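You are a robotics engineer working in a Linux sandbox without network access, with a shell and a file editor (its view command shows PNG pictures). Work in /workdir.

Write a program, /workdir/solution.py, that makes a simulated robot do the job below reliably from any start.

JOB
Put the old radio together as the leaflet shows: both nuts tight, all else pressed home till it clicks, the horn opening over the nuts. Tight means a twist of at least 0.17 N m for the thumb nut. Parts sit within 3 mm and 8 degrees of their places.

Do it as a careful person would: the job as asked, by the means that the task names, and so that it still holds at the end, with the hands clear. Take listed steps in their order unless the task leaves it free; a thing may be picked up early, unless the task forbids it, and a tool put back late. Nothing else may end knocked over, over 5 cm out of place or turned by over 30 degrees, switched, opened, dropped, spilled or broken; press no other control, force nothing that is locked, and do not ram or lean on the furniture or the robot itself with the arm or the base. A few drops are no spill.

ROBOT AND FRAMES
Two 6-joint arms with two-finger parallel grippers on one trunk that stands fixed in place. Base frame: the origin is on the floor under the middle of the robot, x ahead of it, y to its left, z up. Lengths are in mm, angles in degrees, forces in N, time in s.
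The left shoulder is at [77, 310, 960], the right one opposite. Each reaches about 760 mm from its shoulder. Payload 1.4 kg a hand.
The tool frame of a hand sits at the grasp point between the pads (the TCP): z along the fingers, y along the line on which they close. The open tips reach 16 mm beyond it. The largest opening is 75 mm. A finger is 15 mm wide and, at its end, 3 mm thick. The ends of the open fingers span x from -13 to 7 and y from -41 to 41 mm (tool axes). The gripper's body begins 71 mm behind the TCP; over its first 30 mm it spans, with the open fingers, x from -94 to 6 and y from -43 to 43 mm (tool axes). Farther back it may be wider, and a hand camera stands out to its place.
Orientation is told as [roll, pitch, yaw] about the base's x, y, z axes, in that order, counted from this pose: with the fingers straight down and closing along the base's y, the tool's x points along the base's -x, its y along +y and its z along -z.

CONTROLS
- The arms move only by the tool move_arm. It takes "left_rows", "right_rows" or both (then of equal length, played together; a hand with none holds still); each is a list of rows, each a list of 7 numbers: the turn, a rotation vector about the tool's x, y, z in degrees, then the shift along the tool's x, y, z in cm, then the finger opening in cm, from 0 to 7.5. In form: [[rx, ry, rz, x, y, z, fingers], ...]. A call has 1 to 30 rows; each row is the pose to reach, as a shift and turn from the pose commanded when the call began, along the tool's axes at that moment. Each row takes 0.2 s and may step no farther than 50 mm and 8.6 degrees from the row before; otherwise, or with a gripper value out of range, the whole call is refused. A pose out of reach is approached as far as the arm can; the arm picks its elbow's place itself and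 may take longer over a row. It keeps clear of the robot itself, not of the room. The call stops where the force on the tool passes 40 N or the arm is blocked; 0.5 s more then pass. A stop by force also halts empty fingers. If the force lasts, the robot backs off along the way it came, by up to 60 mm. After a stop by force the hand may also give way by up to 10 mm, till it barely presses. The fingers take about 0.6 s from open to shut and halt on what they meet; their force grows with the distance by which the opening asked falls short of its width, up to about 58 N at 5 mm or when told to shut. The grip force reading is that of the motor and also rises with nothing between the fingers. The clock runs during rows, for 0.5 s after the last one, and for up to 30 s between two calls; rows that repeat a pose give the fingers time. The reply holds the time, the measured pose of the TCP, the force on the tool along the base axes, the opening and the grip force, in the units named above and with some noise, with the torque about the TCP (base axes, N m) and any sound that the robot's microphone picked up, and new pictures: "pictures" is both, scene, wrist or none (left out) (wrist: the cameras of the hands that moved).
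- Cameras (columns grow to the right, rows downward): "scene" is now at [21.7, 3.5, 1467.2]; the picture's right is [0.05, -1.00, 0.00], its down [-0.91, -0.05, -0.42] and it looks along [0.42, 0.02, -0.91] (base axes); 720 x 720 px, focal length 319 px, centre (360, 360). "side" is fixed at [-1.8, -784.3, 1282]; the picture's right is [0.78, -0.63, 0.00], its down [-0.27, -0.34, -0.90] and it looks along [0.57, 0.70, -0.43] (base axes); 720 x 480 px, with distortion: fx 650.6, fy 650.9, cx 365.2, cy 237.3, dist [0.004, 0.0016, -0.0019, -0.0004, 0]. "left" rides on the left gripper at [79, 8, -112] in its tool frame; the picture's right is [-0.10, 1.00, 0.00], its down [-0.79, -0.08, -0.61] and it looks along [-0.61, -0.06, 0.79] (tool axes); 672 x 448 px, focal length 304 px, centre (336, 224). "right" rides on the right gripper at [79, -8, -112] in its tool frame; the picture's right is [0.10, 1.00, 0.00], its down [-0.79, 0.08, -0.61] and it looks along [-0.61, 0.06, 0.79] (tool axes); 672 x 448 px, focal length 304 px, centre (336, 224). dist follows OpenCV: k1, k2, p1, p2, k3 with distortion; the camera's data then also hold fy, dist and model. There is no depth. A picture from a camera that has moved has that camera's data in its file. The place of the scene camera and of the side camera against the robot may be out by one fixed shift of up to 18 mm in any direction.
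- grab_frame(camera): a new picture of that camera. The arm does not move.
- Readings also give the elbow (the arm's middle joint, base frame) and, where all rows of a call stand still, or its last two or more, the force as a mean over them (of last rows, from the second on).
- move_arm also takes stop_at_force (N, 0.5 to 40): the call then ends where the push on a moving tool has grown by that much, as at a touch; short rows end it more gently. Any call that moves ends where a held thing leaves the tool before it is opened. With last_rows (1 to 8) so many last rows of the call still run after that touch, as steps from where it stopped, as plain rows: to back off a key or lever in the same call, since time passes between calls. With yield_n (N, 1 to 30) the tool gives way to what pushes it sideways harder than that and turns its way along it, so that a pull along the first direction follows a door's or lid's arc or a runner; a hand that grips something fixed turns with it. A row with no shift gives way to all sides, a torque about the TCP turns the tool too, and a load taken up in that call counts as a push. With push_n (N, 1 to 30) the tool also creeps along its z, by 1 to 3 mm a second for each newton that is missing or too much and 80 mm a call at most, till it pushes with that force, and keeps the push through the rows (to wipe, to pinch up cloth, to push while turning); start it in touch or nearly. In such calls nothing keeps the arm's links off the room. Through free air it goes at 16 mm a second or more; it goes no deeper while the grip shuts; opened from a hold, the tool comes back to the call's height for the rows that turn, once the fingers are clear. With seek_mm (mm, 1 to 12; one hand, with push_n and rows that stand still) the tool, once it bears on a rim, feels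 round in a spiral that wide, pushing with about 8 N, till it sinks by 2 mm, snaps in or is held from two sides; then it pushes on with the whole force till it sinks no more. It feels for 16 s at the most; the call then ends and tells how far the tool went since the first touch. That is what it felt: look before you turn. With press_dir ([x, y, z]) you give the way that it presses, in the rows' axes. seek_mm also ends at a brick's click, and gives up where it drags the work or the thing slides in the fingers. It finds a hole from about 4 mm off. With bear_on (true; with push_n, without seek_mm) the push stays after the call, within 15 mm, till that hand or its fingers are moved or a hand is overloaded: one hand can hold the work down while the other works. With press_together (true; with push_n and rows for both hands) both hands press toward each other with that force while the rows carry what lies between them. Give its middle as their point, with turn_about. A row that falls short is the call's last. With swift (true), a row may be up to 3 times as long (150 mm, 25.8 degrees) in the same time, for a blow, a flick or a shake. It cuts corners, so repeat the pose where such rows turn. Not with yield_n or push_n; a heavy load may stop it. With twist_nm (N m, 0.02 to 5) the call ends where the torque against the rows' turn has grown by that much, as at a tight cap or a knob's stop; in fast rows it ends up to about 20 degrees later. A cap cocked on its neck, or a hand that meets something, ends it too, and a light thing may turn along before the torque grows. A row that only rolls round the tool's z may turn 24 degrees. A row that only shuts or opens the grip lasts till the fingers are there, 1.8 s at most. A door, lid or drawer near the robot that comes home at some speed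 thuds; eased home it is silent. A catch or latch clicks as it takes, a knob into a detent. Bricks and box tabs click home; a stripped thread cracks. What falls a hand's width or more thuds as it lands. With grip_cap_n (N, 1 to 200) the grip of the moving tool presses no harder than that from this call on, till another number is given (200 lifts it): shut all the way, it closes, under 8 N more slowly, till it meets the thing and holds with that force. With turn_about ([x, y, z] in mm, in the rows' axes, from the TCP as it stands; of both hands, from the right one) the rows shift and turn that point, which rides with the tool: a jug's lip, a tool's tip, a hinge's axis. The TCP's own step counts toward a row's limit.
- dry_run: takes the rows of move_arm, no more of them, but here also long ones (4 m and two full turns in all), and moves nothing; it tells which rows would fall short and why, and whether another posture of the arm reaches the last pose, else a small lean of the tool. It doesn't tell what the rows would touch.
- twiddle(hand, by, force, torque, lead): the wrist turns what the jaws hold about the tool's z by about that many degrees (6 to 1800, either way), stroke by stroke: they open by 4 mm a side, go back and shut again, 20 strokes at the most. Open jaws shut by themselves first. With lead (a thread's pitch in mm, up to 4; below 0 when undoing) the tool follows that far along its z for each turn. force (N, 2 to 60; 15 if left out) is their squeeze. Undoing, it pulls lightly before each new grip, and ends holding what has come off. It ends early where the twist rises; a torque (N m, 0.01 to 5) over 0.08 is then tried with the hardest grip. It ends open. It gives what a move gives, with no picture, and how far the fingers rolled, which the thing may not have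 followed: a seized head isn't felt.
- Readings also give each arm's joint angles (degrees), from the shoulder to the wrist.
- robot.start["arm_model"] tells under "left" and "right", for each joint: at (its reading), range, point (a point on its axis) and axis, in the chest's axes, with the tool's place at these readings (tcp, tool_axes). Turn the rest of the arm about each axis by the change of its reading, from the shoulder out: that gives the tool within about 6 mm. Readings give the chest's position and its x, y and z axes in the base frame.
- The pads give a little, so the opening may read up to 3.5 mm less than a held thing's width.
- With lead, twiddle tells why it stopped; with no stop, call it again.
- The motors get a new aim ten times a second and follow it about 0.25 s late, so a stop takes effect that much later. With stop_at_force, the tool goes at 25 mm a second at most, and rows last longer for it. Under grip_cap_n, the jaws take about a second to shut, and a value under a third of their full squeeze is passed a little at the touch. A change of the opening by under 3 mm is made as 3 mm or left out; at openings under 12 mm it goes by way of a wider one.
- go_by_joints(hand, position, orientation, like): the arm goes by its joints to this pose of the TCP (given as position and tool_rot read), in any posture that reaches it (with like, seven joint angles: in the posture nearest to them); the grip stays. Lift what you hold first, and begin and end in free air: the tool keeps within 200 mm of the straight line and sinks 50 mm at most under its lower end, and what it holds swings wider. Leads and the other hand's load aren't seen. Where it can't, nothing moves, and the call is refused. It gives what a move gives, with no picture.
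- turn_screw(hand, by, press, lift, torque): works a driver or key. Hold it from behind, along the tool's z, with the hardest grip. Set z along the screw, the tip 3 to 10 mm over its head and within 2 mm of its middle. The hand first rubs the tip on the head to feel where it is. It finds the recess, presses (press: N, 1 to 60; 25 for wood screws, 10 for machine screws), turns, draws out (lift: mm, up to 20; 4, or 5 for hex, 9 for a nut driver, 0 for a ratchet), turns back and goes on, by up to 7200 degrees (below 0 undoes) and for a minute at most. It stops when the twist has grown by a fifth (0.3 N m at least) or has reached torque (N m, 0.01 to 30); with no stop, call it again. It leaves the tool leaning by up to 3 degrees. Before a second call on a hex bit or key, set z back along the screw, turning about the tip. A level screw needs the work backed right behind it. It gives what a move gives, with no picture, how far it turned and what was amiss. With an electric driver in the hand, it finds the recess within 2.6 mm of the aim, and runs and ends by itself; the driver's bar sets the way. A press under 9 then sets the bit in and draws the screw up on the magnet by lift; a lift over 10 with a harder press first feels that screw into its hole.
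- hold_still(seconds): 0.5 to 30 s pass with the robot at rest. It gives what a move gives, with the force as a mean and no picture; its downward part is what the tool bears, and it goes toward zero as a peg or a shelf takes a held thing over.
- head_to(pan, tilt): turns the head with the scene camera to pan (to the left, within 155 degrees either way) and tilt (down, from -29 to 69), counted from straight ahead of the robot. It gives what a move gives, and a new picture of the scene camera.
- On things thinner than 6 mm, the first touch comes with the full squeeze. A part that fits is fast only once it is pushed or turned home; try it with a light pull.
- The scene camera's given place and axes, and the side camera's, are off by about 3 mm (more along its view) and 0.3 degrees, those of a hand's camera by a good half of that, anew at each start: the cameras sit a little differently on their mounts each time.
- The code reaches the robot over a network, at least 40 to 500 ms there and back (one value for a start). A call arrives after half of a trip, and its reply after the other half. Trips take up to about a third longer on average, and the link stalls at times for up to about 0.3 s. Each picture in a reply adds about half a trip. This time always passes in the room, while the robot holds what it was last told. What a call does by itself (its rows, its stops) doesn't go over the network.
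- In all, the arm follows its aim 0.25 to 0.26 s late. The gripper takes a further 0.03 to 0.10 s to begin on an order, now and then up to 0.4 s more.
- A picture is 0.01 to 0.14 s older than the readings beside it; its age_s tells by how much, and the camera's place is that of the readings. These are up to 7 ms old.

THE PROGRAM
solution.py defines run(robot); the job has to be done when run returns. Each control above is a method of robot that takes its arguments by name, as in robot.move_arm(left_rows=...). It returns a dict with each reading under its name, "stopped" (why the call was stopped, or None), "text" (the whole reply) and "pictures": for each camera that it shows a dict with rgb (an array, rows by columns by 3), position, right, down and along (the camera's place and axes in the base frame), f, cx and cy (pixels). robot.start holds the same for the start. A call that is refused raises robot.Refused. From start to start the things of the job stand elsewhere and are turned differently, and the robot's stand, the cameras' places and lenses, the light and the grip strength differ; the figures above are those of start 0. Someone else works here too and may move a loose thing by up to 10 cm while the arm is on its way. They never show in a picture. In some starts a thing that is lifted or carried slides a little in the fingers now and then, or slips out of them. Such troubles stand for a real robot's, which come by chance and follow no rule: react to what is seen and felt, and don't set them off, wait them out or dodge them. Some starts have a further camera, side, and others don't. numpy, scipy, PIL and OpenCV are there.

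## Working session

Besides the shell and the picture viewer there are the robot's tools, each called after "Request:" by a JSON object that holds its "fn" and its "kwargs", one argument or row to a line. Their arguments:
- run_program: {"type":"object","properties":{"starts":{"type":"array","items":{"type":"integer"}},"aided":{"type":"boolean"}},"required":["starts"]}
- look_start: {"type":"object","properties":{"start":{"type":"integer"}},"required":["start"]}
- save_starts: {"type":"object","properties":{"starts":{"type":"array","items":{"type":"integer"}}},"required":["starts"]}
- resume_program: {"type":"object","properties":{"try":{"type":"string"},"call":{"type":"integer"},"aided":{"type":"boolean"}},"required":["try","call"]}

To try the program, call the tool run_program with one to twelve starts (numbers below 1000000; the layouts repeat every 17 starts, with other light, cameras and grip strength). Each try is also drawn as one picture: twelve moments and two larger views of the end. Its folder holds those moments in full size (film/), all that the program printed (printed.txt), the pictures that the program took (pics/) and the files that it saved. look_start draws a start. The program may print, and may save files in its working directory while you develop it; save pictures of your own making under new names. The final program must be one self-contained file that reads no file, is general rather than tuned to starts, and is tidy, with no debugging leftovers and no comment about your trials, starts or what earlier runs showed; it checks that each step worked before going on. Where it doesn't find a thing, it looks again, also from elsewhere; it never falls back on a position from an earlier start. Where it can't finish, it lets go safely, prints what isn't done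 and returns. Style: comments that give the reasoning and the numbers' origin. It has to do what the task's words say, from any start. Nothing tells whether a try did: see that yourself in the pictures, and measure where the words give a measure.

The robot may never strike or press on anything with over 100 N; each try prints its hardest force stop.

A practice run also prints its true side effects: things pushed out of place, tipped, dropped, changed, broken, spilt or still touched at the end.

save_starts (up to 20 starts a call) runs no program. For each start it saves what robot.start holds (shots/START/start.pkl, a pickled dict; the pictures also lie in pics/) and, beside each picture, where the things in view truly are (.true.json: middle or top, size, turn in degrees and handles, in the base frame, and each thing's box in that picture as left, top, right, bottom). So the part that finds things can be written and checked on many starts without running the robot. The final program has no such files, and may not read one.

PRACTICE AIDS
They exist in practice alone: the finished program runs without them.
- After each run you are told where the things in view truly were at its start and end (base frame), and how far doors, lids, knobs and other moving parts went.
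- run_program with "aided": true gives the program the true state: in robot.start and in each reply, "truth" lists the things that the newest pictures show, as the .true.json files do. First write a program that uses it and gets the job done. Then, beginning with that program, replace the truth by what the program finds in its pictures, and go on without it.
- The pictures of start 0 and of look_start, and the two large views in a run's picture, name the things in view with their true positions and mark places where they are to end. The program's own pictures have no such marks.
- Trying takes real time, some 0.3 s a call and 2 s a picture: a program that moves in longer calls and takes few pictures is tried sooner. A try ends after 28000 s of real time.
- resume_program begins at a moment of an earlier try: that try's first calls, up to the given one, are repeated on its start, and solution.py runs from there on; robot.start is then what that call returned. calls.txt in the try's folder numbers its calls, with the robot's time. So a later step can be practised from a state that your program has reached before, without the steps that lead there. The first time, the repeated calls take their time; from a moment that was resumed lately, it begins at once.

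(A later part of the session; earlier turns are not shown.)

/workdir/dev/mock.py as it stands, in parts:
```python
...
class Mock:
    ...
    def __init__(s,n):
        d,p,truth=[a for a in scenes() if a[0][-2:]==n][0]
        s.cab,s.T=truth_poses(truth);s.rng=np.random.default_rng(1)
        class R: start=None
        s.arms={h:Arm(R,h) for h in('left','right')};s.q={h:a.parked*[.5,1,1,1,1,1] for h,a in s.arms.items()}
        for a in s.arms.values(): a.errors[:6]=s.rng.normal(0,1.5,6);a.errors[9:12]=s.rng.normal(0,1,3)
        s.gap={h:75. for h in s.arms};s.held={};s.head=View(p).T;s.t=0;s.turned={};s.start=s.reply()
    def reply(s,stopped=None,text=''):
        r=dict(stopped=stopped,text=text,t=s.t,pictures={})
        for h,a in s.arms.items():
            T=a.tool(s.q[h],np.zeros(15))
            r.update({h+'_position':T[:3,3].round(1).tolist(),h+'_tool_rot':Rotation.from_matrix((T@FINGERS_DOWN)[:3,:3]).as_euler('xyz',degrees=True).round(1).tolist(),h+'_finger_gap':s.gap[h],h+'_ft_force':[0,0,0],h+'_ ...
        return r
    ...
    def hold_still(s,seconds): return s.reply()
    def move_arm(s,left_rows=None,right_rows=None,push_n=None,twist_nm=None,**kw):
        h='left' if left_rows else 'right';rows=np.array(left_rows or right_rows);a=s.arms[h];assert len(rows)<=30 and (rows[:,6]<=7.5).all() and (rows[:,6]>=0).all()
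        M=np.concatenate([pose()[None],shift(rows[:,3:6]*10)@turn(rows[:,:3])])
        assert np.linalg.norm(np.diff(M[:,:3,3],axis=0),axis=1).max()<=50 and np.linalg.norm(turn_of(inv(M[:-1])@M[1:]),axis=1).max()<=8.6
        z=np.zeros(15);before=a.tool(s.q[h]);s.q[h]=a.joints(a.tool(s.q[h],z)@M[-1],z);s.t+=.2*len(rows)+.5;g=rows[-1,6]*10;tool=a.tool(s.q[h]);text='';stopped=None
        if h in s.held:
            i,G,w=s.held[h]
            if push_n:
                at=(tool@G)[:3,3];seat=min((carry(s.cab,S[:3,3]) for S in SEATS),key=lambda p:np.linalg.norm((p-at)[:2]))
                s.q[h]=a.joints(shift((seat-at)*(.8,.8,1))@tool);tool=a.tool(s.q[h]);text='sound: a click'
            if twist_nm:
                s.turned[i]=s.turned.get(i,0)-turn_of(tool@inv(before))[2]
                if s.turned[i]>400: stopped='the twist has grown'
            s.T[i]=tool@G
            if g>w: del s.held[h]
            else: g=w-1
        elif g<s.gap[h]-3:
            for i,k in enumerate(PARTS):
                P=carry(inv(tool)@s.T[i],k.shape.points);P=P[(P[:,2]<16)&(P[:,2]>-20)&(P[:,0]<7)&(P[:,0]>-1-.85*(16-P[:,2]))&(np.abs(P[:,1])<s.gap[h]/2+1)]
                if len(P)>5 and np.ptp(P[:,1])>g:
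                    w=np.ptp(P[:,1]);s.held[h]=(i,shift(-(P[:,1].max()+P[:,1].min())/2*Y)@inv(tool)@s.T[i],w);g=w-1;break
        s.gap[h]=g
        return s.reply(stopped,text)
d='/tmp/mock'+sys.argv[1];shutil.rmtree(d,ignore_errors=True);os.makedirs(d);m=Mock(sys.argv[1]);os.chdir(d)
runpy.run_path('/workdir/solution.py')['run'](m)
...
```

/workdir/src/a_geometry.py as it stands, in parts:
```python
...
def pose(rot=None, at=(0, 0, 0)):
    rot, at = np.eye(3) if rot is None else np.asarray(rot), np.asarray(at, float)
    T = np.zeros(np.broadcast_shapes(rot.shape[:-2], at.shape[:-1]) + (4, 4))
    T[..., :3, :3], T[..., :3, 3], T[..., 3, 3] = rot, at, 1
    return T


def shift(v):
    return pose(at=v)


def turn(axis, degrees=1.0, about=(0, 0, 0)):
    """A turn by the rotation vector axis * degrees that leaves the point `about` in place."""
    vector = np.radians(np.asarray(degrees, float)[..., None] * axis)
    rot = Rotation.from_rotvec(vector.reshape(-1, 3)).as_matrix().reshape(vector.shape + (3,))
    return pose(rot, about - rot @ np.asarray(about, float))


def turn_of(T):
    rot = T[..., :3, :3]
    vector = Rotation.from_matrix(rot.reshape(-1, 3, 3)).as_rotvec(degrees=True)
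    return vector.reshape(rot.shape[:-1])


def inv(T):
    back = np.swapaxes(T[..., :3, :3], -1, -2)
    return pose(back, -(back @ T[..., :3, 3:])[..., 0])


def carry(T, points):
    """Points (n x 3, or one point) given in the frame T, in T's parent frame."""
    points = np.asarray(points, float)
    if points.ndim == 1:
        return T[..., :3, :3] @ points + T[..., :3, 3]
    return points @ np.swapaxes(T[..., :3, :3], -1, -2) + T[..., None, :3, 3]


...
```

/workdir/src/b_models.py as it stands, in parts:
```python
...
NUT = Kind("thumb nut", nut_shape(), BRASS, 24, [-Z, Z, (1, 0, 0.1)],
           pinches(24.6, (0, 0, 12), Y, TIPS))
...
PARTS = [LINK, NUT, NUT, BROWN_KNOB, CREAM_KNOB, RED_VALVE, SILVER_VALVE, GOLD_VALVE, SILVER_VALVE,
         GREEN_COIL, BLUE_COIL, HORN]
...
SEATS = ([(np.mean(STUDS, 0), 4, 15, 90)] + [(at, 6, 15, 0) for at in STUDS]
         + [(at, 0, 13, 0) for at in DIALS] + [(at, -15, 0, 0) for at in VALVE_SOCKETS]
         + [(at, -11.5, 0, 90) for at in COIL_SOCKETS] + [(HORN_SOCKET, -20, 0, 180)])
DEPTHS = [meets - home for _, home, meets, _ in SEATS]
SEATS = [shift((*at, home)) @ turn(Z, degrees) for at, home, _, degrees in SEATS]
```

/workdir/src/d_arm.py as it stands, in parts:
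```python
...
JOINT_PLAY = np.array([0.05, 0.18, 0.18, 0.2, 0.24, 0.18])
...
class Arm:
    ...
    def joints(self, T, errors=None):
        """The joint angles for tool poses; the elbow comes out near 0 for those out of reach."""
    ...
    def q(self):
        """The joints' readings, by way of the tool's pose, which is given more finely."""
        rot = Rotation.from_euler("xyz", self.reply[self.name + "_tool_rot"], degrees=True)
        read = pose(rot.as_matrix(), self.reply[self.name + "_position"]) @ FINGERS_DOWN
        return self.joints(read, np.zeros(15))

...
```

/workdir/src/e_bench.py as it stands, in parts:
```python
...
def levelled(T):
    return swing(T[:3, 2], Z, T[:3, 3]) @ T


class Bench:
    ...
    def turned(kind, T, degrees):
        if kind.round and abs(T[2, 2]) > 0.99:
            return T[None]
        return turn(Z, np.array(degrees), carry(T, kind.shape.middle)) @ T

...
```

```bash
cd /workdir && python - <<'E'
p='dev/mock.py'; s=open(p).read()
s=s.replace("class R: start=None","class R: start={h+k:v for h in('left','right') for k,v in(('_tool_rot',[0,0,0]),('_position',[300,0,1000]))}")
a=s.index("    def move_arm("); b=s.index("d='/tmp/mock'")
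s=s[:a]+'''    def move_arm(s,left_rows=None,right_rows=None,swift=False,**kw):
        h='left' if left_rows else 'right';rows=np.array(left_rows or right_rows);a=s.arms[h];assert len(rows)<=30 and (rows[:,6]<=7.5).all() and (rows[:,6]>=0).all()
        M=np.concatenate([pose()[None],shift(rows[:,3:6]*10)@turn(rows[:,:3])]);k=3 if swift else 1
        assert np.linalg.norm(np.diff(M[:,:3,3],axis=0),axis=1).max()<=50*k and np.linalg.norm(turn_of(inv(M[:-1])@M[1:]),axis=1).max()<=8.6*k
        z=np.zeros(15);C=a.tool(s.cmd.get(h,s.q[h]),z);s.t+=.2*len(rows)+.8;heard=None
        for m,row in zip(M[1:],rows):
            before=a.tool(s.q[h]);s.q[h]=s.cmd[h]=a.joints(C@m,z);g=row[6]*10;tool=a.tool(s.q[h])
            if h in s.held:
                i,G,w=s.held[h];was=before@G;now=tool@G
                n=min(range(12),key=lambda n:np.linalg.norm((carry(s.cab,SEATS[n][:3,3])-was[:3,3])[:2])+99*(PARTS[n] is not PARTS[i]));seat=s.cab@SEATS[n]
                if g<w and np.linalg.norm((seat-was)[:2,3])<4 and was[2,3]<seat[2,3]+DEPTHS[n]+1:
                    floor=seat[2,3]
                    if PARTS[i] is NUT:
                        d=-turn_of(now@inv(was))[2];s.turned[i]=s.turned.get(i,0)+d
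                        floor+=max(0,7-s.turned[i]/100)
                        if s.turned[i]>700: now=turn(Z,2.5,now[:3,3])@now
                    if now[2,3]<floor:
                        if now[2,3]<floor-14 and i not in s.turned and i>2: heard='snap';s.turned[i]=1
                        tool=pose(levelled(now)[:3,:3],np.r_[seat[:2,3],floor])@inv(G);s.q[h]=a.joints(tool)
                s.T[i]=tool@G
                if g>w: del s.held[h];s.T[i]=was
                else: g=w-1
            elif g<s.gap[h]-3:
                for i,k in enumerate(PARTS):
                    P=carry(inv(tool)@s.T[i],k.shape.points);P=P[(P[:,2]<16)&(P[:,2]>-20)&(P[:,0]<7)&(P[:,0]>-1-.85*(16-P[:,2]))&(np.abs(P[:,1])<s.gap[h]/2+1)]
                    if len(P)>5 and np.ptp(P[:,1])>g:
                        w=np.ptp(P[:,1]);s.held[h]=(i,shift(-(P[:,1].max()+P[:,1].min())/2*Y)@inv(tool)@s.T[i],w);g=w-1;break
            s.gap[h]=g
        r=s.reply()
        if heard: r['heard']=heard
        return r
'''+s[b:]
s=s.replace("s.t=0;s.turned={}","s.t=0;s.cmd={};s.turned={}")
s=s.replace("d='/tmp/mock'+sys.argv[1];","d='/tmp/mock'+sys.argv[1]+('_start'+sys.argv[2] if sys.argv[2:] else '');")
open(p,'w').write(s)
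E
(python dev/mock.py 25 8 2>&1 | tail -5) & (python dev/mock.py 17 0 2>&1 | tail -5); wait; grep -v "calibration\|errors" /tmp/mock25_start8/log.txt | cut -c1-200 | head -70
```

```text
done 242.79999999999976
done 640.4000000000007
   7.4 survey #1 cabinet [517.8   9.9 824.5] [-0.  -0.  -0.2] []
  29.8 STATE ready call 54
  29.8 PLAN link R grip 24 at [ 0.  -0.4 21.7] z [0.0, -0.17, -0.98] cost 2.1 take 1.2 put 0.9 final
  30.3    loose #27 0.56 0.92 [358.1  13.2 762. ] z [0.01, -0.01, 1.0]
  30.4    loose #28 0.56 0.92 [358.1  13.2 762. ] z [0.01, -0.02, 1.0]
  30.4    loose #29 0.27 0.74 [357.7  15.8 761. ] z [-0.01, -0.02, 1.0]
  30.5    loose #30 0.23 0.71 [358.2   9.1 767. ] z [-0.12, 0.98, -0.14]
  30.5    loose #31 0.15 0.52 [358.5  12.1 766.8] z [-0.12, -0.98, -0.14]
  30.5    loose #32 0.17 0.63 [357.9  13.  767.8] z [0.16, -0.98, -0.1]
  30.6    loose #33 0.19 0.60 [357.    6.9 768.3] z [0.1, 0.99, -0.08]
  30.6    loose #34 0.56 0.69 [358.2  12.5 765.1] z [0.0, 0.02, -1.0]
  30.6    loose #35 0.15 0.51 [358.1   8.7 764.4] z [-0.0, -0.02, -1.0]
  30.7    loose #36 0.59 0.91 [358.1  13.5 761.6] z [0.02, -0.07, 1.0]
  30.7   take link [-0.   5.7 -1.5] [-0.2 -0.9 -0.1]
  31.2    loose #37 0.58 0.89 [358.4  13.2 761. ] z [0.02, -0.03, 1.0]
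  31.2   at grip link [ 0.7 -0.8  1. ] [-0.8 -0.7 -0.5]
  31.3   gripped right gap 14.8 link 15.80 [ 0.7 -0.8  1. ] [-0.8 -0.7 -0.5]
  31.9    held #38 0.60 [ 473.7 -108.3  846.6] z [-0.03, 0.01, 1.0]
  31.9    socket #39 0.77 [518.8   9.8 824.2] z [-0.0, 0.0, 1.0]
  31.9   line up right gap 14.8 [-1.1  2.1  4.1] [-1.5  0.5 -0.2] [ 0.1 -0.4 -0. ] [-0.1  0.1 -0.3]
  32.5    held #40 0.59 [ 477.5 -106.7  844.1] z [-0.01, 0.01, 1.0]
  32.5    socket #41 0.77 [518.8  10.  824.4] z [-0.0, 0.0, 1.0]
  32.5   line up right gap 14.8 [ 0.4 -1.6  1.6] [-0.3  0.3  0. ] [ 0.3 -0.5  0.1] [-0.1  0.1 -0.3]
  32.5 STATE lined0 call 64
  32.5 tilt 7.4327315556140405 lever [ -16.7    4.8 -282.7]
  32.5    peck -2.5 0 -> [ 1.9  0.  -6.1] lag [-0.1  0.2 -0.2  0.2  0.3 -0.2] [0, 0, 0]
  32.5    peck 2.5 0 -> [-3.1 -0.1 -5.9] lag [-0.   0.2 -0.2  0.3  0.2 -0.2] [0, 0, 0]
  32.6    peck 4.5 0 -> [-4.6  0.8 -8.6] lag [ 0.1 -0.2 -0.2  0.2  0.   0.2] [0, 0, 0]
  32.6    peck 0.7 2.5 -> [-1.5  1.5 -7.4] lag [ 0.  -0.2  0.2  0.2 -0.2  0.1] [0, 0, 0]
  32.6    peck 0.7 -2.5 -> [-1.1 -1.9 -7.8] lag [ 0.1 -0.1 -0.1  0.2 -0.3  0.1] [0, 0, 0]
  33.0    held #42 0.61 [ 476.3 -107.1  843.5] z [-0.01, 0.0, 1.0]
  33.1    socket #43 0.74 [518.7   9.8 824.3] z [-0.0, 0.0, 1.0]
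  33.1   line up right gap 14.8 [ 0.2 -0.4  1.1] [-0.2 -0.1 -0.2] [ 0.1 -0.4 -0.1] [-0.1  0.1 -0.2]
  33.1    peck 0.7 0 -> [-0.4  0.4 -8.8] lag [-0.1 -0.2 -0.1  0.1 -0.   0.2] [0, 0, 0]
  33.1 STATE in0 call 76
  33.1     pushed 2 h [0.1 0.5 0.1] F [0, 0, 0] T [0, 0, 0] lag [-1.   4.3 -7.4  6.3  2.2 -0.5] gap 14.820324057180446 t 128.59999999999994 
  33.1     pushed 4 h [0.1 0.5 0.1] F [0, 0, 0] T [0, 0, 0] lag [-0.9  4.5 -7.5  6.2  2.1 -0.4] gap 14.820324057180446 t 130.19999999999993 
  33.1     pushed 8 h [0.1 0.5 0.1] F [0, 0, 0] T [0, 0, 0] lag [-0.9  4.8 -7.4  6.   1.8 -0.5] gap 14.820324057180446 t 131.79999999999993 
  33.1     pushed 12 h [0.1 0.5 0.1] F [0, 0, 0] T [0, 0, 0] lag [-0.9  5.  -7.2  5.7  1.6 -0.5] gap 14.820324057180446 t 133.39999999999992 
  33.1     pushed 16 h [0.1 0.5 0.1] F [0, 0, 0] T [0, 0, 0] lag [-0.9  5.3 -7.1  5.4  1.3 -0.5] gap 14.820324057180446 t 134.99999999999991 
  33.2     pushed 20 h [0.1 0.5 0.1] F [0, 0, 0] T [0, 0, 0] lag [-0.9  5.6 -6.9  5.2  1.1 -0.5] gap 14.820324057180446 t 136.5999999999999 
  33.2     pushed 25 h [0.1 0.5 0.1] F [0, 0, 0] T [0, 0, 0] lag [-0.9  5.9 -6.8  4.8  0.8 -0.6] gap 14.820324057180446 t 138.1999999999999 
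  33.2     pushed 30 h [0.1 0.5 0.1] F [0, 0, 0] T [0, 0, 0] lag [-0.9  6.2 -6.6  4.5  0.5 -0.6] gap 14.820324057180446 t 139.7999999999999 
  33.2     eased 3 h [0.1 0.5 0.1] F [0, 0, 0] T [0, 0, 0] lag [-0.9  4.4 -7.6  6.3  2.2 -0.4] gap 14.820324057180446 t 141.3999999999999 
  33.2     eased 1 h [0.1 0.5 0.1] F [0, 0, 0] T [0, 0, 0] lag [-0.9  4.3 -7.6  6.4  2.3 -0.3] gap 14.820324057180446 t 142.9999999999999 
  33.7    held #44 0.47 [ 475.9 -106.7  828.7] z [-0.11, 0.02, 0.99]
  33.7    socket #45 0.76 [518.5   9.9 824.1] z [-0.0, 0.0, 1.0]
  33.7   rel held [ 0.5 -0.2  0.5] [-6.2  1.1 -0.1]
  33.7     opened h [-0.5  0.5 -2.6] F [0, 0, 0] T [0, 0, 0] lag [-0.  -0.2 -0.2  0.2 -0.1  0.1] gap 22.820324057180446 t 144.19999999999987 
  34.3    seated #46 0.61 [ 476.3 -107.1  829.1] z [-0.1, -0.02, 0.99]
  34.3    socket #47 0.75 [518.8   9.9 824.5] z [-0.0, 0.0, 1.0]
  34.3   rel [ 0.1 -0.3  0.5] [-5.8 -1.1  1.4]
  34.5 PLAN thumb nut R grip 17 at [ 0.4 -0.  21.2] z [0.17, -0.0, -0.98] cost 4.5 take 1.3 put 3.2 final
  35.1    loose #48 0.97 1.00 [ 344.7 -155.5  761.5] z [0.01, 0.0, 1.0]
  35.1   take thumb nut [ 7.9 -4.  -2.4] [ 0.   0.7 -0. ]
  35.5    loose #49 0.95 0.99 [ 343.6 -155.8  761.7] z [0.02, -0.0, 1.0]
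  35.5   at grip thumb nut [-1.  -0.4 -1.9] [ 0.2 -0.3  0.3]
  35.5   gripped right gap 23.6 thumb nut 24.60 [ 2.7 -0.4  2.6] [-0.2  0.5 -0.2]
  36.1    held #50 1.00 [473.9 -76.6 848.7] z [0.01, 0.0, 1.0]
  36.2    socket #51 0.77 [519.4  10.5 823.9] z [0.01, 0.0, 1.0]
  36.2   line up right gap 23.6 [3.2 1.6 6.3] [ 0.4 -0.2  0.3] [-0.8 -1.6 -0.1] [ 0.3 -0.2  0. ]
  36.7    held #52 0.98 [478.5 -80.4 841.1] z [-0.0, 0.01, 1.0]
  36.8    socket #53 0.76 [519.5  10.5 824.1] z [0.01, 0.0, 1.0]
  36.8   line up right gap 23.6 [-2.5  1.  -1.3] [ 0.1  0.7 -0.5] [-1.  -1.7 -0.1] [ 0.3 -0.2  0.1]
  37.3    held #54 1.00 [476.3 -75.4 843.9] z [0.01, -0.01, 1.0]
  37.3    socket #55 0.77 [519.3  10.6 824. ] z [0.01, 0.0, 1.0]
  37.3   line up right gap 23.6 [ 2.4 -1.   1.6] [-0.  -0.6  0.5] [-0.8 -1.6 -0.2] [ 0.3 -0.2  0.1]
  37.8    held #56 0.94 [479.  -79.8 843.7] z [-0.0, 0.01, 1.0]
  37.8    socket #57 0.77 [519.4  10.5 824. ] z [0.01, 0.0, 1.0]
  37.8   line up right gap 23.6 [-2.6  0.3  1.3] [-0.2  0.6 -0.5] [-0.9 -1.6 -0.1] [ 0.3 -0.2  0.1]
```

```bash
cd /workdir && sed -n '/^def truth_poses/,$p' dev/lib.py; grep -A12 "^=== 77" /tmp/mock25_start8/replies.txt | head; grep "stroke\|span" /tmp/mock25_start8/log.txt | cut -c1-220 | head -30;  grep -v "calibration\|errors\|loose\|held #\|socket #" /tmp/mock17_start0/log.txt | cut -c1-200 | head -70
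```

```text
def truth_poses(truth):
    """cabinet pose and the part poses (in the order of KINDS) from a full truth list"""
    c=truth[0];cab=shift(np.array(c['centre'])+[0,0,25])@turn(Z,c['yaw']+90);out=[]
    assert len(truth)==14
    for k,t in zip(KINDS,truth[1:]):
        n=t['name'];y=t['yaw'];tilt=t['tilt']
        R={'brass link':turn(Z,y),'radio valve':turn(Z,y+90)@turn(X,-tilt),'tuning coil':turn(Z,y)@turn(Y,tilt),'speaker horn':turn(Z,y-90)@turn(Y,tilt),'coil holder':turn(Z,y+90)}.get(n,pose())
        out.append(shift(t['centre'])@R@shift(-k.shape.middle))
    return cab,out
=== 77 move_arm {'right_rows': 4}

=== 78 move_arm {'right_rows': 4}

=== 79 move_arm {'right_rows': 4}

=== 80 move_arm {'right_rows': 4}

=== 81 move_arm {'right_rows': 4}

  38.5 span 180.0 tilt 10.9524540517088 slack [11.4 17.3 20.1 22.6 24.6 26.1 27.  27.1 26.6 25.4 23.6 21.4 18.8] room [ 8.1 10.  10.9 11.2 10.9 10.   9.9  6.4  3.9  3.4  2.2  1.9  2.8]
  38.5     stroke 0 twist -0.01 grip 0 h [-2.8  2.4  8.5] F [0, 0, 0] T [0, 0, 0] lag [ 0.2  0.9 -0.2 -0.4 -1.3  0.1] gap 23.604309067447193 t 199.39999999999978 
  39.0     stroke 1 twist 0.06 grip 0 h [-0.  -0.4  2. ] F [0, 0, 0] T [0, 0, 0] lag [ 0.3  0.8 -1.2  1.1 -0.4  0.2] gap 23.63698045465386 t 207.79999999999976 
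  39.1     stroke 2 twist -0.02 grip 0 h [-0.6 -0.3  1.2] F [0, 0, 0] T [0, 0, 0] lag [-0.   0.1 -0.1  0.1  0.3 -0.1] gap 23.670258119574832 t 216.19999999999973 
  39.1     stroke 3 twist -0.02 grip 0 h [-0.6 -0.3  0.8] F [0, 0, 0] T [0, 0, 0] lag [-0.   0.1 -0.1  0.1  0.3 -0.1] gap 23.63168061628015 t 224.5999999999997 
  39.5     stroke 4 twist -0.04 grip 0 h [-0.3  0.4  1.9] F [0, 0, 0] T [0, 0, 0] lag [-0.1  0.2 -0.1  0.1  0.4 -0.2] gap 23.670303294519435 t 232.9999999999997 
  39.6     stroke 5 twist -0.04 grip 0 h [-0.2  0.4  1.6] F [0, 0, 0] T [0, 0, 0] lag [-0.1  0.1 -0.   0.1  0.4 -0.2] gap 23.631697258579013 t 241.39999999999966 
  39.6     stroke 6 twist -0.04 grip 0 h [-0.2  0.4  1.2] F [0, 0, 0] T [0, 0, 0] lag [-0.1  0.1 -0.1  0.1  0.4 -0.2] gap 23.67034298084217 t 249.79999999999964 
  40.0     stroke 7 twist -0.04 grip 0 h [-0.2  0.4  1. ] F [0, 0, 0] T [0, 0, 0] lag [-0.1  0.1 -0.1  0.1  0.4 -0.2] gap 23.631708420625657 t 258.19999999999965 
  40.1     stroke 8 twist -0.04 grip 0 h [-0.2  0.4  1. ] F [0, 0, 0] T [0, 0, 0] lag [-0.1  0.1 -0.1  0.1  0.4 -0.2] gap 23.67037718160654 t 266.5999999999996 
  40.1     stroke 9 twist -0.04 grip 0 h [-0.2  0.4  1. ] F [0, 0, 0] T [0, 0, 0] lag [-0.1  0.1 -0.1  0.1  0.4 -0.2] gap 23.63171410376362 t 274.9999999999996 
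  40.6     stroke 10 twist -0.04 grip 0 h [-0.2  0.4  1. ] F [0, 0, 0] T [0, 0, 0] lag [-0.1  0.1 -0.1  0.1  0.4 -0.2] gap 23.670405891091256 t 283.3999999999996 
  40.6     stroke 11 twist -0.04 grip 0 h [-0.2  0.4  1. ] F [0, 0, 0] T [0, 0, 0] lag [-0.1  0.1 -0.1  0.1  0.4 -0.2] gap 23.631714304502736 t 291.79999999999956 
  40.6     stroke 12 twist -0.04 grip 0 h [-0.2  0.4  1. ] F [0, 0, 0] T [0, 0, 0] lag [-0.1  0.1 -0.1  0.1  0.4 -0.2] gap 23.659422915501757 t 300.19999999999953 
  41.0     stroke 13 twist -0.04 grip 0 h [-0.2  0.4  1. ] F [0, 0, 0] T [0, 0, 0] lag [-0.1  0.1 -0.1  0.1  0.4 -0.2] gap 23.626398110113847 t 308.5999999999995 
  41.1     stroke 14 twist -0.04 grip 0 h [-0.2  0.4  1. ] F [0, 0, 0] T [0, 0, 0] lag [-0.1  0.1 -0.1  0.1  0.4 -0.2] gap 23.659438803140212 t 316.9999999999995 
  41.1     stroke 15 twist -0.04 grip 0 h [-0.2  0.4  1. ] F [0, 0, 0] T [0, 0, 0] lag [-0.1  0.1 -0.1  0.1  0.4 -0.2] gap 23.626389185007667 t 325.39999999999947 
  41.6     stroke 16 twist -0.04 grip 0 h [-0.2  0.4  1. ] F [0, 0, 0] T [0, 0, 0] lag [-0.1  0.1 -0.1  0.1  0.4 -0.2] gap 23.659449200119102 t 333.79999999999944 
  41.6     stroke 17 twist -0.04 grip 0 h [-0.2  0.4  1. ] F [0, 0, 0] T [0, 0, 0] lag [-0.1  0.1 -0.1  0.1  0.4 -0.2] gap 23.626374776870364 t 342.1999999999994 
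  41.6     stroke 18 twist -0.04 grip 0 h [-0.2  0.4  1. ] F [0, 0, 0] T [0, 0, 0] lag [-0.1  0.1 -0.1  0.1  0.4 -0.2] gap 23.65945410643609 t 350.5999999999994 
  42.1     stroke 19 twist -0.04 grip 0 h [-0.2  0.4  1. ] F [0, 0, 0] T [0, 0, 0] lag [-0.1  0.1 -0.1  0.1  0.4 -0.2] gap 23.62635488570516 t 358.9999999999994 
  42.1     stroke 20 twist -0.04 grip 0 h [-0.2  0.4  1. ] F [0, 0, 0] T [0, 0, 0] lag [-0.1  0.1 -0.1  0.1  0.4 -0.2] gap 23.659453522090114 t 367.39999999999935 
  42.2     stroke 21 twist -0.04 grip 0 h [-0.2  0.4  1. ] F [0, 0, 0] T [0, 0, 0] lag [-0.1  0.1 -0.1  0.1  0.4 -0.2] gap 23.626329511516502 t 375.79999999999933 
  42.7     stroke 22 twist -0.04 grip 0 h [-0.2  0.4  1. ] F [0, 0, 0] T [0, 0, 0] lag [-0.1  0.1 -0.1  0.1  0.4 -0.2] gap 23.648432063308192 t 384.1999999999993 
  42.7     stroke 23 twist -0.04 grip 0 h [-0.2  0.4  1. ] F [0, 0, 0] T [0, 0, 0] lag [-0.1  0.1 -0.1  0.1  0.4 -0.2] gap 23.62099692997501 t 392.5999999999993 
  46.8 span 180.0 tilt 19.506430706440366 slack [26.1 33.4 40.  45.3 48.9 50.8 50.8 49.  45.4 40.2 33.6 26.3 18.6] room [11.7 12.  11.4 11.1  6.9  4.6  4.2  4.2  4.   5.1  7.9 10.8 11.6]
  46.8     stroke 0 twist -0.06 grip 0 h [0.7 0.6 9.3] F [0, 0, 0] T [0, 0, 0] lag [-0.  -0.3  0.4 -0.   0.3 -0.3] gap 23.616400481909544 t 438.7999999999995 
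  47.2     stroke 1 twist -0.06 grip 0 h [0.7 0.6 8.9] F [0, 0, 0] T [0, 0, 0] lag [-0.  -0.3  0.4 -0.   0.3 -0.3] gap 23.608780043030173 t 447.1999999999995 
  47.2     stroke 2 twist -0.06 grip 0 h [0.7 0.6 8.6] F [0, 0, 0] T [0, 0, 0] lag [-0.  -0.3  0.4 -0.   0.3 -0.3] gap 23.616352531367518 t 455.59999999999945 
  47.3     stroke 3 twist -0.06 grip 0 h [0.7 0.6 8.2] F [0, 0, 0] T [0, 0, 0] lag [-0.  -0.3  0.4 -0.   0.3 -0.3] gap 23.608676474159697 t 463.99999999999943 
   9.0 survey #1 cabinet [567.7 -38.5 823.3] [-0. -0. -0.] []
  30.1 STATE ready call 50
  30.1 PLAN blue coil L grip 162 at [11.4 -0.  55.3] z [-0.87, 0.0, -0.5] cost 4.2 take 3.4 put 0.9 final
  30.6   take blue coil [ 4.1  6.3 -1.3] [0.5 0.7 0.3]
  31.1   at grip blue coil [1.  2.2 1.2] [-0.9 -0.2 -0.9]
  31.1   gripped left gap 50.1 blue coil 51 [-1.9 -3.8 -0.4] [ 0.7  0.1 -0.1]
  31.8   line up left gap 50.1 [-0.5  2.4  5.8] [0.  0.5 0.6] [ 0.7 -0.8  0.9] [-0.  -0.4 -0.1]
  32.3   line up left gap 50.1 [ 0.8 -0.3 -1.1] [-0.2 -0.5 -0.1] [ 0.8 -0.8  0.6] [-0.1 -0.3 -0.2]
  32.3 STATE lined10 call 62
  32.3 tilt 59.21474086596702 lever [  11.9 -177.6 -189.4]
  32.3    peck -2.5 0 -> [ 3.4  0.4 -4.8] lag [ 0.1  0.4 -0.5  0.7  0.2  0.5] [0, 0, 0]
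  32.3    peck 2.5 0 -> [-1.8 -0.7 -7.9] lag [ 0.1 -0.3 -0.  -0.   0.3  0. ] [0, 0, 0]
  32.3    peck 4.5 0 -> [-4.9  0.1 -8.5] lag [-0.  -0.1 -0.3  0.3  0.2 -0.1] [0, 0, 0]
  32.4    peck 0.7 2.5 -> [-1.3  2.5 -8.7] lag [-0.  -0.2 -0.1  0.   0.2 -0.3] [0, 0, 0]
  32.4    peck 0.7 -2.5 -> [-1.1 -0.4 -7.4] lag [-0.1 -0.2  0.2  0.3  0.2 -0.1] [0, 0, 0]
  32.9   line up left gap 50.1 [-0.2 -2.1  1.7] [-0.8  0.1 -0.1] [ 0.8 -0.9  0.7] [-0.2 -0.4 -0. ]
  32.9    peck 0.7 0 -> [-1.   0.1 -8.3] lag [-0.  -0.2 -0.2  0.3  0.2 -0.1] [0, 0, 0]
  32.9 STATE in10 call 74
  32.9     pushed 2 h [0.6 0.3 0.1] F [0, 0, 0] T [0, 0, 0] lag [-0.1 -0.3  0.1  1.   2.7  0.4] gap 50.087053520947045 t 132.39999999999992 
  32.9     pushed 4 h [0.6 0.3 0.2] F [0, 0, 0] T [0, 0, 0] lag [-0.2  0.5 -1.1  2.7  4.3  1.1] gap 50.087053520947045 t 133.99999999999991 snap
  32.9     eased 3 h [0.7 0.3 0.1] F [0, 0, 0] T [0, 0, 0] lag [-0.2  0.2 -0.6  1.9  3.5  0.7] gap 50.087053520947045 t 135.5999999999999 
  32.9     eased 1 h [0.7 0.3 0.2] F [0, 0, 0] T [0, 0, 0] lag [-0.2 -0.2 -0.2  0.9  1.9  0.2] gap 50.087053520947045 t 137.1999999999999 
  33.4   rel held [0.6 0.1 0.7] [0.4 0.8 0.2]
  33.4     opened h [-0.6  1.9 -4.9] F [0, 0, 0] T [0, 0, 0] lag [-0.  -0.2 -0.1  0.2  0.2 -0.2] gap 58.087053520947045 t 138.3999999999999 
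  33.9    seated #35 0.72 [526.9  54.8 812.6] z [0.01, 0.01, 1.0]
  33.9   rel [-0.4 -0.2 -0.4] [0.7 1.1 0.1]
  34.4 PLAN silver valve L grip 56 at [ 8.8 -0.  79.8] z [-0.87, 0.0, -0.5] cost 8.8 take 0.7 put 0.6 spare
  34.9   take silver valve [ 4.5 11.5 -3.7] [0.2 0.6 0.3]
  35.4 PLAN silver valve L grip 56 at [ 8.8 -0.  79.8] z [-0.87, 0.0, -0.5] cost 8.7 take 0.6 put 0.6 spare
  35.9   take silver valve [ 0.4  0.5 -1.5] [-0.1  0.3 -0.1]
  36.4   at grip silver valve [ 0.2 -0.5  0.8] [ 0.4 -0.5  0.3]
  36.4   gripped left gap 20.6 silver valve 21.60 [ 0.2 -0.5  0.8] [ 0.4 -0.5  0.3]
  36.9   laid left gap 20.6 [-2.6 11.1 -5.7] [ 0.6  0.  -0.3] [ 0.   0.2 -0.1  0.1 -0.3 -0.2]
  37.0 PLAN silver valve L grip 14 at [-2.6  0.  52.1] z [0.64, -0.0, -0.77] cost 1.2 take 0.5 put 0.7 final
  37.5   take silver valve [ 8.5 -2.2 -0.2] [-0.6 -2.   0.5]
  37.9   at grip silver valve [1.4 2.3 2.8] [-0.3 -0.9  0.6]
  37.9   gripped left gap 32.1 silver valve 33.00 [-1.5 -2.6 -0.1] [ 0.4  0.2 -0.3]
  38.5   line up left gap 32.1 [-1.8 -1.2  7.9] [-0.3  2.7 -0. ] [ 1.  -0.1 -0.7] [-0.3  0.  -0.1]
  39.1   line up left gap 32.1 [0.9 2.5 2.3] [ 0.2 -0.8  0.5] [ 1.   0.1 -0.8] [-0.3  0.2  0. ]
  39.6   line up left gap 32.1 [-2.5 -2.3 -2.1] [ 0.1  2.5 -0.6] [ 1.1  0.1 -0.9] [-0.3  0.1 -0. ]
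  40.1   line up left gap 32.1 [2.4 2.3 2.2] [-0.2 -2.4  0.6] [ 0.8 -0.1 -0.7] [-0.3  0.4  0.1]
  40.1 STATE lined6 call 111
  40.1 tilt 42.08391360046997 lever [ 118.5  -61.9 -274.9]
  40.1    peck 0.7 0 -> [-0.8  1.  -7.5] lag [-0.   0.1 -0.1  0.1 -0.2  0.2] [0, 0, 0]
  40.1 STATE in6 call 112
  40.1     pushed 2 h [-0.6  0.5 -0.4] F [0, 0, 0] T [0, 0, 0] lag [ 0.2  0.3 -0.4  1.8 -0.5  0.3] gap 32.10585305250656 t 192.59999999999982 
  40.1     pushed 4 h [-0.6  0.5 -0.4] F [0, 0, 0] T [0, 0, 0] lag [ 0.1  0.5 -0.2  3.  -0.3  0.3] gap 32.10585305250656 t 194.19999999999982 
  40.1     pushed 8 h [-0.6  0.5 -0.4] F [0, 0, 0] T [0, 0, 0] lag [ 0.1  0.9  0.1  5.7 -0.3  0.4] gap 32.10585305250656 t 195.7999999999998 snap
  40.1     eased 3 h [-0.6  0.5 -0.4] F [0, 0, 0] T [0, 0, 0] lag [ 0.1  0.4 -0.2  2.4 -0.4  0.3] gap 32.10585305250656 t 197.3999999999998 
  40.1     eased 1 h [-0.6  0.5 -0.4] F [0, 0, 0] T [0, 0, 0] lag [ 0.1  0.3 -0.3  1.  -0.4  0.3] gap 32.10585305250656 t 198.9999999999998 
  40.6   rel held [-8.   0.6  0.2] [0.7 7.2 0.3]
  40.6     opened h [-9.1  6.8 -1.3] F [0, 0, 0] T [0, 0, 0] lag [-0.   0.1 -0.   0.  -0.2  0.2] gap 40.10585305250656 t 200.1999999999998 
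  41.1    seated #53 0.66 [609.1  36.9 808. ] z [-0.03, 0.03, 1.0]
  41.1   rel [-1.7 -0.2  0.4] [ 0.  -2.3  0.2]
  43.9 PLAN horn R grip 224 at [-35.2   3.1 121.1] z [0.24, 0.91, -0.34] cost 17.2 take 3.5 put 1.1 spare
  44.6   take horn [ 4.4  1.8 -8.6] [0.7 1.2 0.2]
  45.2   at grip horn [ 2.9  2.  -6.7] [ 1.5  0.2 -0.2]
  45.2   gripped right gap 19.5 horn 19.50 [ 1.9 -2.   0.9] [ 0.1  0.4 -0.3]
  45.7   laid right gap 19.5 [-0.3  7.2  1.8] [0.5 0.  0.1] [ 0.   0.2  0.1  0.3 -0.2  0.2]
  45.8 PLAN horn R grip 369 at [ -9.3   0.4 147.6] z [-0.5, -0.43, -0.75] cost 6.4 take 3.1 put 3.3 final
  47.0 SETBACK it is not where it was
  51.4 survey #76 cabinet [567.6 -38.1 823.3] [-0. -0.  0.] []
```

```bash
cd /workdir && python - <<'E'
p='dev/mock.py'; s=open(p).read()
s=s.replace("before=a.tool(s.q[h]);s.q[h]=s.cmd[h]=a.joints(C@m,z);","before=a.tool(s.q[h]);s.cmd[h]=a.joints(C@m,z);s.q[h]=np.clip(s.q[h],s.cmd[h]-JOINT_PLAY,s.cmd[h]+JOINT_PLAY);")
s=s.replace("                s.T[i]=tool@G\n","                s.T[i]=tool@G\n                if os.environ.get('V') and i==0: print(s.T[i][:3,2:].T.ravel(),now[:3,2:].T.ravel(),(a.tool(s.q[h])@G)[:3,2],s.q[h])\n")
open(p,'w').write(s)
E
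V=1 python dev/mock.py 25 8 2>&1 | tail -90 | head -50;  grep "pushed\|peck" /tmp/mock25_start8/log.txt | cut -c1-220 | head -12
```

```text
[   0.1   -0.     1.   492.1 -111.6  819.2] [   0.1   -0.     1.   492.1 -111.6  819.2] [ 0.1 -0.   1. ] [21.3 54.4 54.2 65.1 -0.3 21.4]
[   0.1   -0.     1.   492.3 -111.2  818.6] [   0.1   -0.     1.   492.3 -111.2  818.6] [ 0.1 -0.   1. ] [21.3 54.6 54.1 65.  -0.3 21.4]
[   0.1   -0.     1.   493.  -109.5  817.9] [   0.1   -0.     1.   493.  -109.5  817.9] [ 0.1 -0.   1. ] [21.4 55.  53.4 65.3 -0.3 21.6]
[   0.1   -0.     1.   493.1 -109.   817.2] [   0.1   -0.     1.   493.1 -109.   817.2] [ 0.1 -0.   1. ] [21.5 55.2 53.3 65.3 -0.3 21.7]
[   0.1   -0.     1.   492.6 -110.3  816.5] [   0.1   -0.     1.   492.6 -110.3  816.5] [ 0.1 -0.   1. ] [21.4 54.8 54.  64.8 -0.3 21.6]
[   0.1   -0.     1.   492.1 -111.6  815.8] [   0.1   -0.     1.   492.1 -111.6  815.8] [ 0.1 -0.   1. ] [21.3 54.6 54.7 64.4 -0.3 21.4]
[   0.1   -0.     1.   492.3 -111.1  815.1] [   0.1   -0.     1.   492.3 -111.1  815.1] [ 0.1 -0.   1. ] [21.3 54.7 54.6 64.4 -0.3 21.4]
[   0.1   -0.     1.   493.  -109.4  814.5] [   0.1   -0.     1.   493.  -109.4  814.5] [ 0.1 -0.   1. ] [21.4 55.1 54.  64.6 -0.3 21.6]
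[   0.1   -0.     1.   493.1 -109.   813.8] [   0.1   -0.     1.   493.1 -109.   813.8] [ 0.1 -0.   1. ] [21.5 55.3 53.8 64.6 -0.3 21.7]
[   0.1   -0.     1.   492.7 -110.3  813.1] [   0.1   -0.     1.   492.7 -110.3  813.1] [ 0.1 -0.   1. ] [21.4 55.  54.5 64.2 -0.3 21.6]
[   0.1   -0.     1.   492.8 -110.2  812.7] [   0.1   -0.     1.   492.8 -110.2  812.7] [ 0.1 -0.   1. ] [21.4 55.  54.6 64.  -0.3 21.6]
[   0.1   -0.     1.   492.8 -110.2  812.7] [   0.1   -0.     1.   492.8 -110.2  812.7] [ 0.1 -0.   1. ] [21.4 55.  54.6 64.  -0.3 21.6]
[   0.1   -0.     1.   492.8 -109.3  815.8] [   0.1   -0.     1.   492.8 -109.3  815.8] [ 0.1 -0.   1. ] [21.5 55.  53.9 64.7 -0.3 21.6]
[   0.1   -0.     1.   492.8 -108.1  820. ] [   0.1   -0.     1.   492.8 -108.1  820. ] [ 0.1 -0.   1. ] [21.6 55.1 52.8 65.8 -0.3 21.8]
[   0.1   -0.     1.   492.9 -107.6  821.4] [   0.1   -0.     1.   492.9 -107.6  821.4] [ 0.1 -0.   1. ] [21.6 55.1 52.5 66.2 -0.3 21.8]
[   0.1   -0.     1.   492.9 -107.6  821.4] [   0.1   -0.     1.   492.9 -107.6  821.4] [ 0.1 -0.   1. ] [21.6 55.1 52.5 66.2 -0.3 21.8]
[   0.1   -0.     1.   494.7 -106.   820.5] [   0.1   -0.     1.   494.7 -106.   820.5] [ 0.1 -0.   1. ] [21.8 55.8 51.3 66.5 -0.4 22. ]
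[   0.1   -0.     1.   494.7 -106.   820. ] [   0.1   -0.     1.   494.7 -106.   820. ] [ 0.1 -0.   1. ] [21.8 55.8 51.4 66.4 -0.4 22. ]
[   0.1   -0.     1.   494.2 -107.3  819.3] [   0.1   -0.     1.   494.2 -107.3  819.3] [ 0.1 -0.   1. ] [21.7 55.5 52.2 66.  -0.4 21.9]
[   0.1   -0.     1.   494.4 -106.8  818.6] [   0.1   -0.     1.   494.4 -106.8  818.6] [ 0.1 -0.   1. ] [21.7 55.6 52.1 65.9 -0.4 21.9]
[   0.1   -0.     1.   495.  -105.1  818. ] [   0.1   -0.     1.   495.  -105.1  818. ] [ 0.1 -0.   1. ] [21.8 56.1 51.4 66.2 -0.4 22. ]
[   0.1   -0.     1.   495.2 -104.7  817.3] [   0.1   -0.     1.   495.2 -104.7  817.3] [ 0.1 -0.   1. ] [21.9 56.3 51.2 66.2 -0.4 22.1]
[   0.1   -0.     1.   494.7 -106.   816.6] [   0.1   -0.     1.   494.7 -106.   816.6] [ 0.1 -0.   1. ] [21.8 55.9 52.  65.7 -0.4 22. ]
[   0.1   -0.     1.   494.2 -107.3  815.9] [   0.1   -0.     1.   494.2 -107.3  815.9] [ 0.1 -0.   1. ] [21.7 55.6 52.7 65.3 -0.4 21.9]
[   0.1   -0.     1.   494.4 -106.8  815.2] [   0.1   -0.     1.   494.4 -106.8  815.2] [ 0.1 -0.   1. ] [21.7 55.8 52.6 65.3 -0.4 21.9]
[   0.1   -0.     1.   495.1 -105.1  814.5] [   0.1   -0.     1.   495.1 -105.1  814.5] [ 0.1 -0.   1. ] [21.8 56.2 51.9 65.5 -0.4 22. ]
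[   0.1   -0.     1.   495.2 -104.6  813.9] [   0.1   -0.     1.   495.2 -104.6  813.9] [ 0.1 -0.   1. ] [21.9 56.4 51.8 65.5 -0.4 22.1]
[   0.1   -0.     1.   494.8 -106.   813.2] [   0.1   -0.     1.   494.8 -106.   813.2] [ 0.1 -0.   1. ] [21.8 56.1 52.5 65.1 -0.4 22. ]
[   0.1   -0.     1.   494.9 -105.9  812.7] [   0.1   -0.     1.   494.9 -105.9  812.7] [ 0.1 -0.   1. ] [21.8 56.1 52.6 64.9 -0.4 22. ]
[   0.1   -0.     1.   494.9 -105.9  812.7] [   0.1   -0.     1.   494.9 -105.9  812.7] [ 0.1 -0.   1. ] [21.8 56.1 52.6 64.9 -0.4 22. ]
[   0.1   -0.     1.   494.4 -106.8  815.6] [   0.1   -0.     1.   494.4 -106.8  815.6] [ 0.1 -0.   1. ] [21.7 55.7 52.7 65.2 -0.5 21.9]
[   0.1   -0.     1.   493.5 -107.8  820. ] [   0.1   -0.     1.   493.5 -107.8  820. ] [ 0.1 -0.   1. ] [21.7 55.2 52.6 65.8 -0.5 21.9]
[   0.1   -0.     1.   493.1 -108.   821.5] [   0.1   -0.     1.   493.1 -108.   821.5] [ 0.1 -0.   1. ] [21.6 55.  52.6 66.  -0.4 21.8]
[   0.1   -0.     1.   493.1 -108.   821.5] [   0.1   -0.     1.   493.1 -108.   821.5] [ 0.1 -0.   1. ] [21.6 55.  52.6 66.  -0.4 21.8]
[   0.1   -0.     1.   493.5 -108.1  820.5] [   0.1   -0.     1.   493.5 -108.1  820.5] [ 0.1 -0.   1. ] [21.5 55.4 52.1 66.3 -0.2 21.7]
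[   0.1   -0.     1.   493.5 -108.1  820. ] [   0.1   -0.     1.   493.5 -108.1  820. ] [ 0.1 -0.   1. ] [21.5 55.4 52.2 66.2 -0.2 21.7]
[   0.1   -0.     1.   493.  -109.4  819.3] [   0.1   -0.     1.   493.  -109.4  819.3] [ 0.1 -0.   1. ] [21.4 55.1 52.9 65.7 -0.1 21.6]
[   0.1   -0.     1.   493.2 -108.9  818.7] [   0.1   -0.     1.   493.2 -108.9  818.7] [ 0.1 -0.   1. ] [21.4 55.2 52.8 65.7 -0.1 21.6]
[   0.1   -0.     1.   493.9 -107.2  818. ] [   0.1   -0.     1.   493.9 -107.2  818. ] [ 0.1 -0.   1. ] [21.6 55.7 52.1 66.  -0.1 21.8]
[   0.1   -0.     1.   494.  -106.7  817.3] [   0.1   -0.     1.   494.  -106.7  817.3] [ 0.1 -0.   1. ] [21.6 55.9 52.  66.  -0.1 21.8]
[   0.1   -0.     1.   493.6 -108.   816.6] [   0.1   -0.     1.   493.6 -108.   816.6] [ 0.1 -0.   1. ] [21.5 55.5 52.7 65.5 -0.1 21.7]
[   0.1   -0.     1.   493.  -109.4  815.9] [   0.1   -0.     1.   493.  -109.4  815.9] [ 0.1 -0.   1. ] [21.4 55.2 53.5 65.1 -0.1 21.6]
[   0.1   -0.     1.   493.3 -108.9  815.3] [   0.1   -0.     1.   493.3 -108.9  815.3] [ 0.1 -0.   1. ] [21.4 55.4 53.3 65.1 -0.1 21.6]
[   0.1   -0.     1.   493.9 -107.2  814.6] [   0.1   -0.     1.   493.9 -107.2  814.6] [ 0.1 -0.   1. ] [21.6 55.8 52.7 65.3 -0.1 21.8]
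[   0.1   -0.     1.   494.1 -106.7  813.9] [   0.1   -0.     1.   494.1 -106.7  813.9] [ 0.1 -0.   1. ] [21.6 56.  52.5 65.3 -0.1 21.8]
[   0.1   -0.     1.   493.6 -108.   813.2] [   0.1   -0.     1.   493.6 -108.   813.2] [ 0.1 -0.   1. ] [21.5 55.7 53.3 64.8 -0.1 21.7]
[   0.1   -0.     1.   493.7 -108.   812.8] [   0.1   -0.     1.   493.7 -108.   812.8] [ 0.1 -0.   1. ] [21.5 55.7 53.4 64.7 -0.1 21.7]
[   0.1   -0.     1.   493.7 -108.   812.8] [   0.1   -0.     1.   493.7 -108.   812.8] [ 0.1 -0.   1. ] [21.5 55.7 53.4 64.7 -0.1 21.7]
[   0.1   -0.     1.   494.1 -107.8  811.7] [   0.1   -0.     1.   494.1 -107.8  811.7] [ 0.1 -0.   1. ] [21.5 55.7 53.6 64.4 -0.1 21.7]
[   0.1   -0.     1.   494.2 -107.8  809.3] [   0.1   -0.     1.   494.2 -107.8  809.3] [ 0.1 -0.   1. ] [21.5 55.8 53.9 63.9 -0.1 21.7]
  26.8    peck -2.5 0 -> [ 2.5 -0.  -5.7] lag [-0.   0.   0.2 -0.2  0.1 -0.1] [0, 0, 0]
  26.9    peck 2.5 0 -> [-2.5 -0.1 -5.8] lag [-0.   0.   0.2 -0.2  0.1 -0.2] [0, 0, 0]
  26.9    peck 4.5 0 -> [-4.6  0.  -5.8] lag [-0.1 -0.1  0.3 -0.3  0.2 -0.2] [0, 0, 0]
  26.9    peck 0.7 2.5 -> [-0.6  2.4 -5.8] lag [-0.1  0.   0.2 -0.2  0.1 -0.2] [0, 0, 0]
  26.9    peck 0.7 -2.5 -> [-1.  -2.4 -5.7] lag [-0.1  0.1  0.1 -0.1 -0.1 -0.2] [0, 0, 0]
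  27.4    peck 0.7 0 -> [-0.7 -0.  -5.8] lag [-0.   0.   0.1 -0.2  0.1 -0.2] [0, 0, 0]
  27.4     pushed 2 h [1.2 0.  0.8] F [0, 0, 0] T [0, 0, 0] lag [-0.   0.2  0.2 -0.2 -0.2 -0.1] gap 14.862086166996416 t 127.19999999999992 
  27.4     pushed 4 h [-0.6  0.3  0.3] F [0, 0, 0] T [0, 0, 0] lag [-1.3  5.7 -9.6  7.5  3.  -1.1] gap 14.862086166996416 t 128.79999999999993 
  27.4     pushed 8 h [-0.6  0.3  0.3] F [0, 0, 0] T [0, 0, 0] lag [-1.2  5.5 -8.5  6.8  2.6 -1. ] gap 14.862086166996416 t 130.39999999999992 
  27.4     pushed 12 h [-0.6  0.3  0.3] F [0, 0, 0] T [0, 0, 0] lag [-1.2  5.7 -8.4  6.4  2.3 -1.1] gap 14.862086166996416 t 131.99999999999991 
  27.4     pushed 16 h [-0.6  0.3  0.3] F [0, 0, 0] T [0, 0, 0] lag [-1.2  6.  -8.3  6.1  2.  -1.2] gap 14.862086166996416 t 133.5999999999999 
  27.4     pushed 20 h [-0.6  0.3  0.3] F [0, 0, 0] T [0, 0, 0] lag [-1.2  6.2 -8.1  5.8  1.6 -1.2] gap 14.862086166996416 t 135.1999999999999 
```

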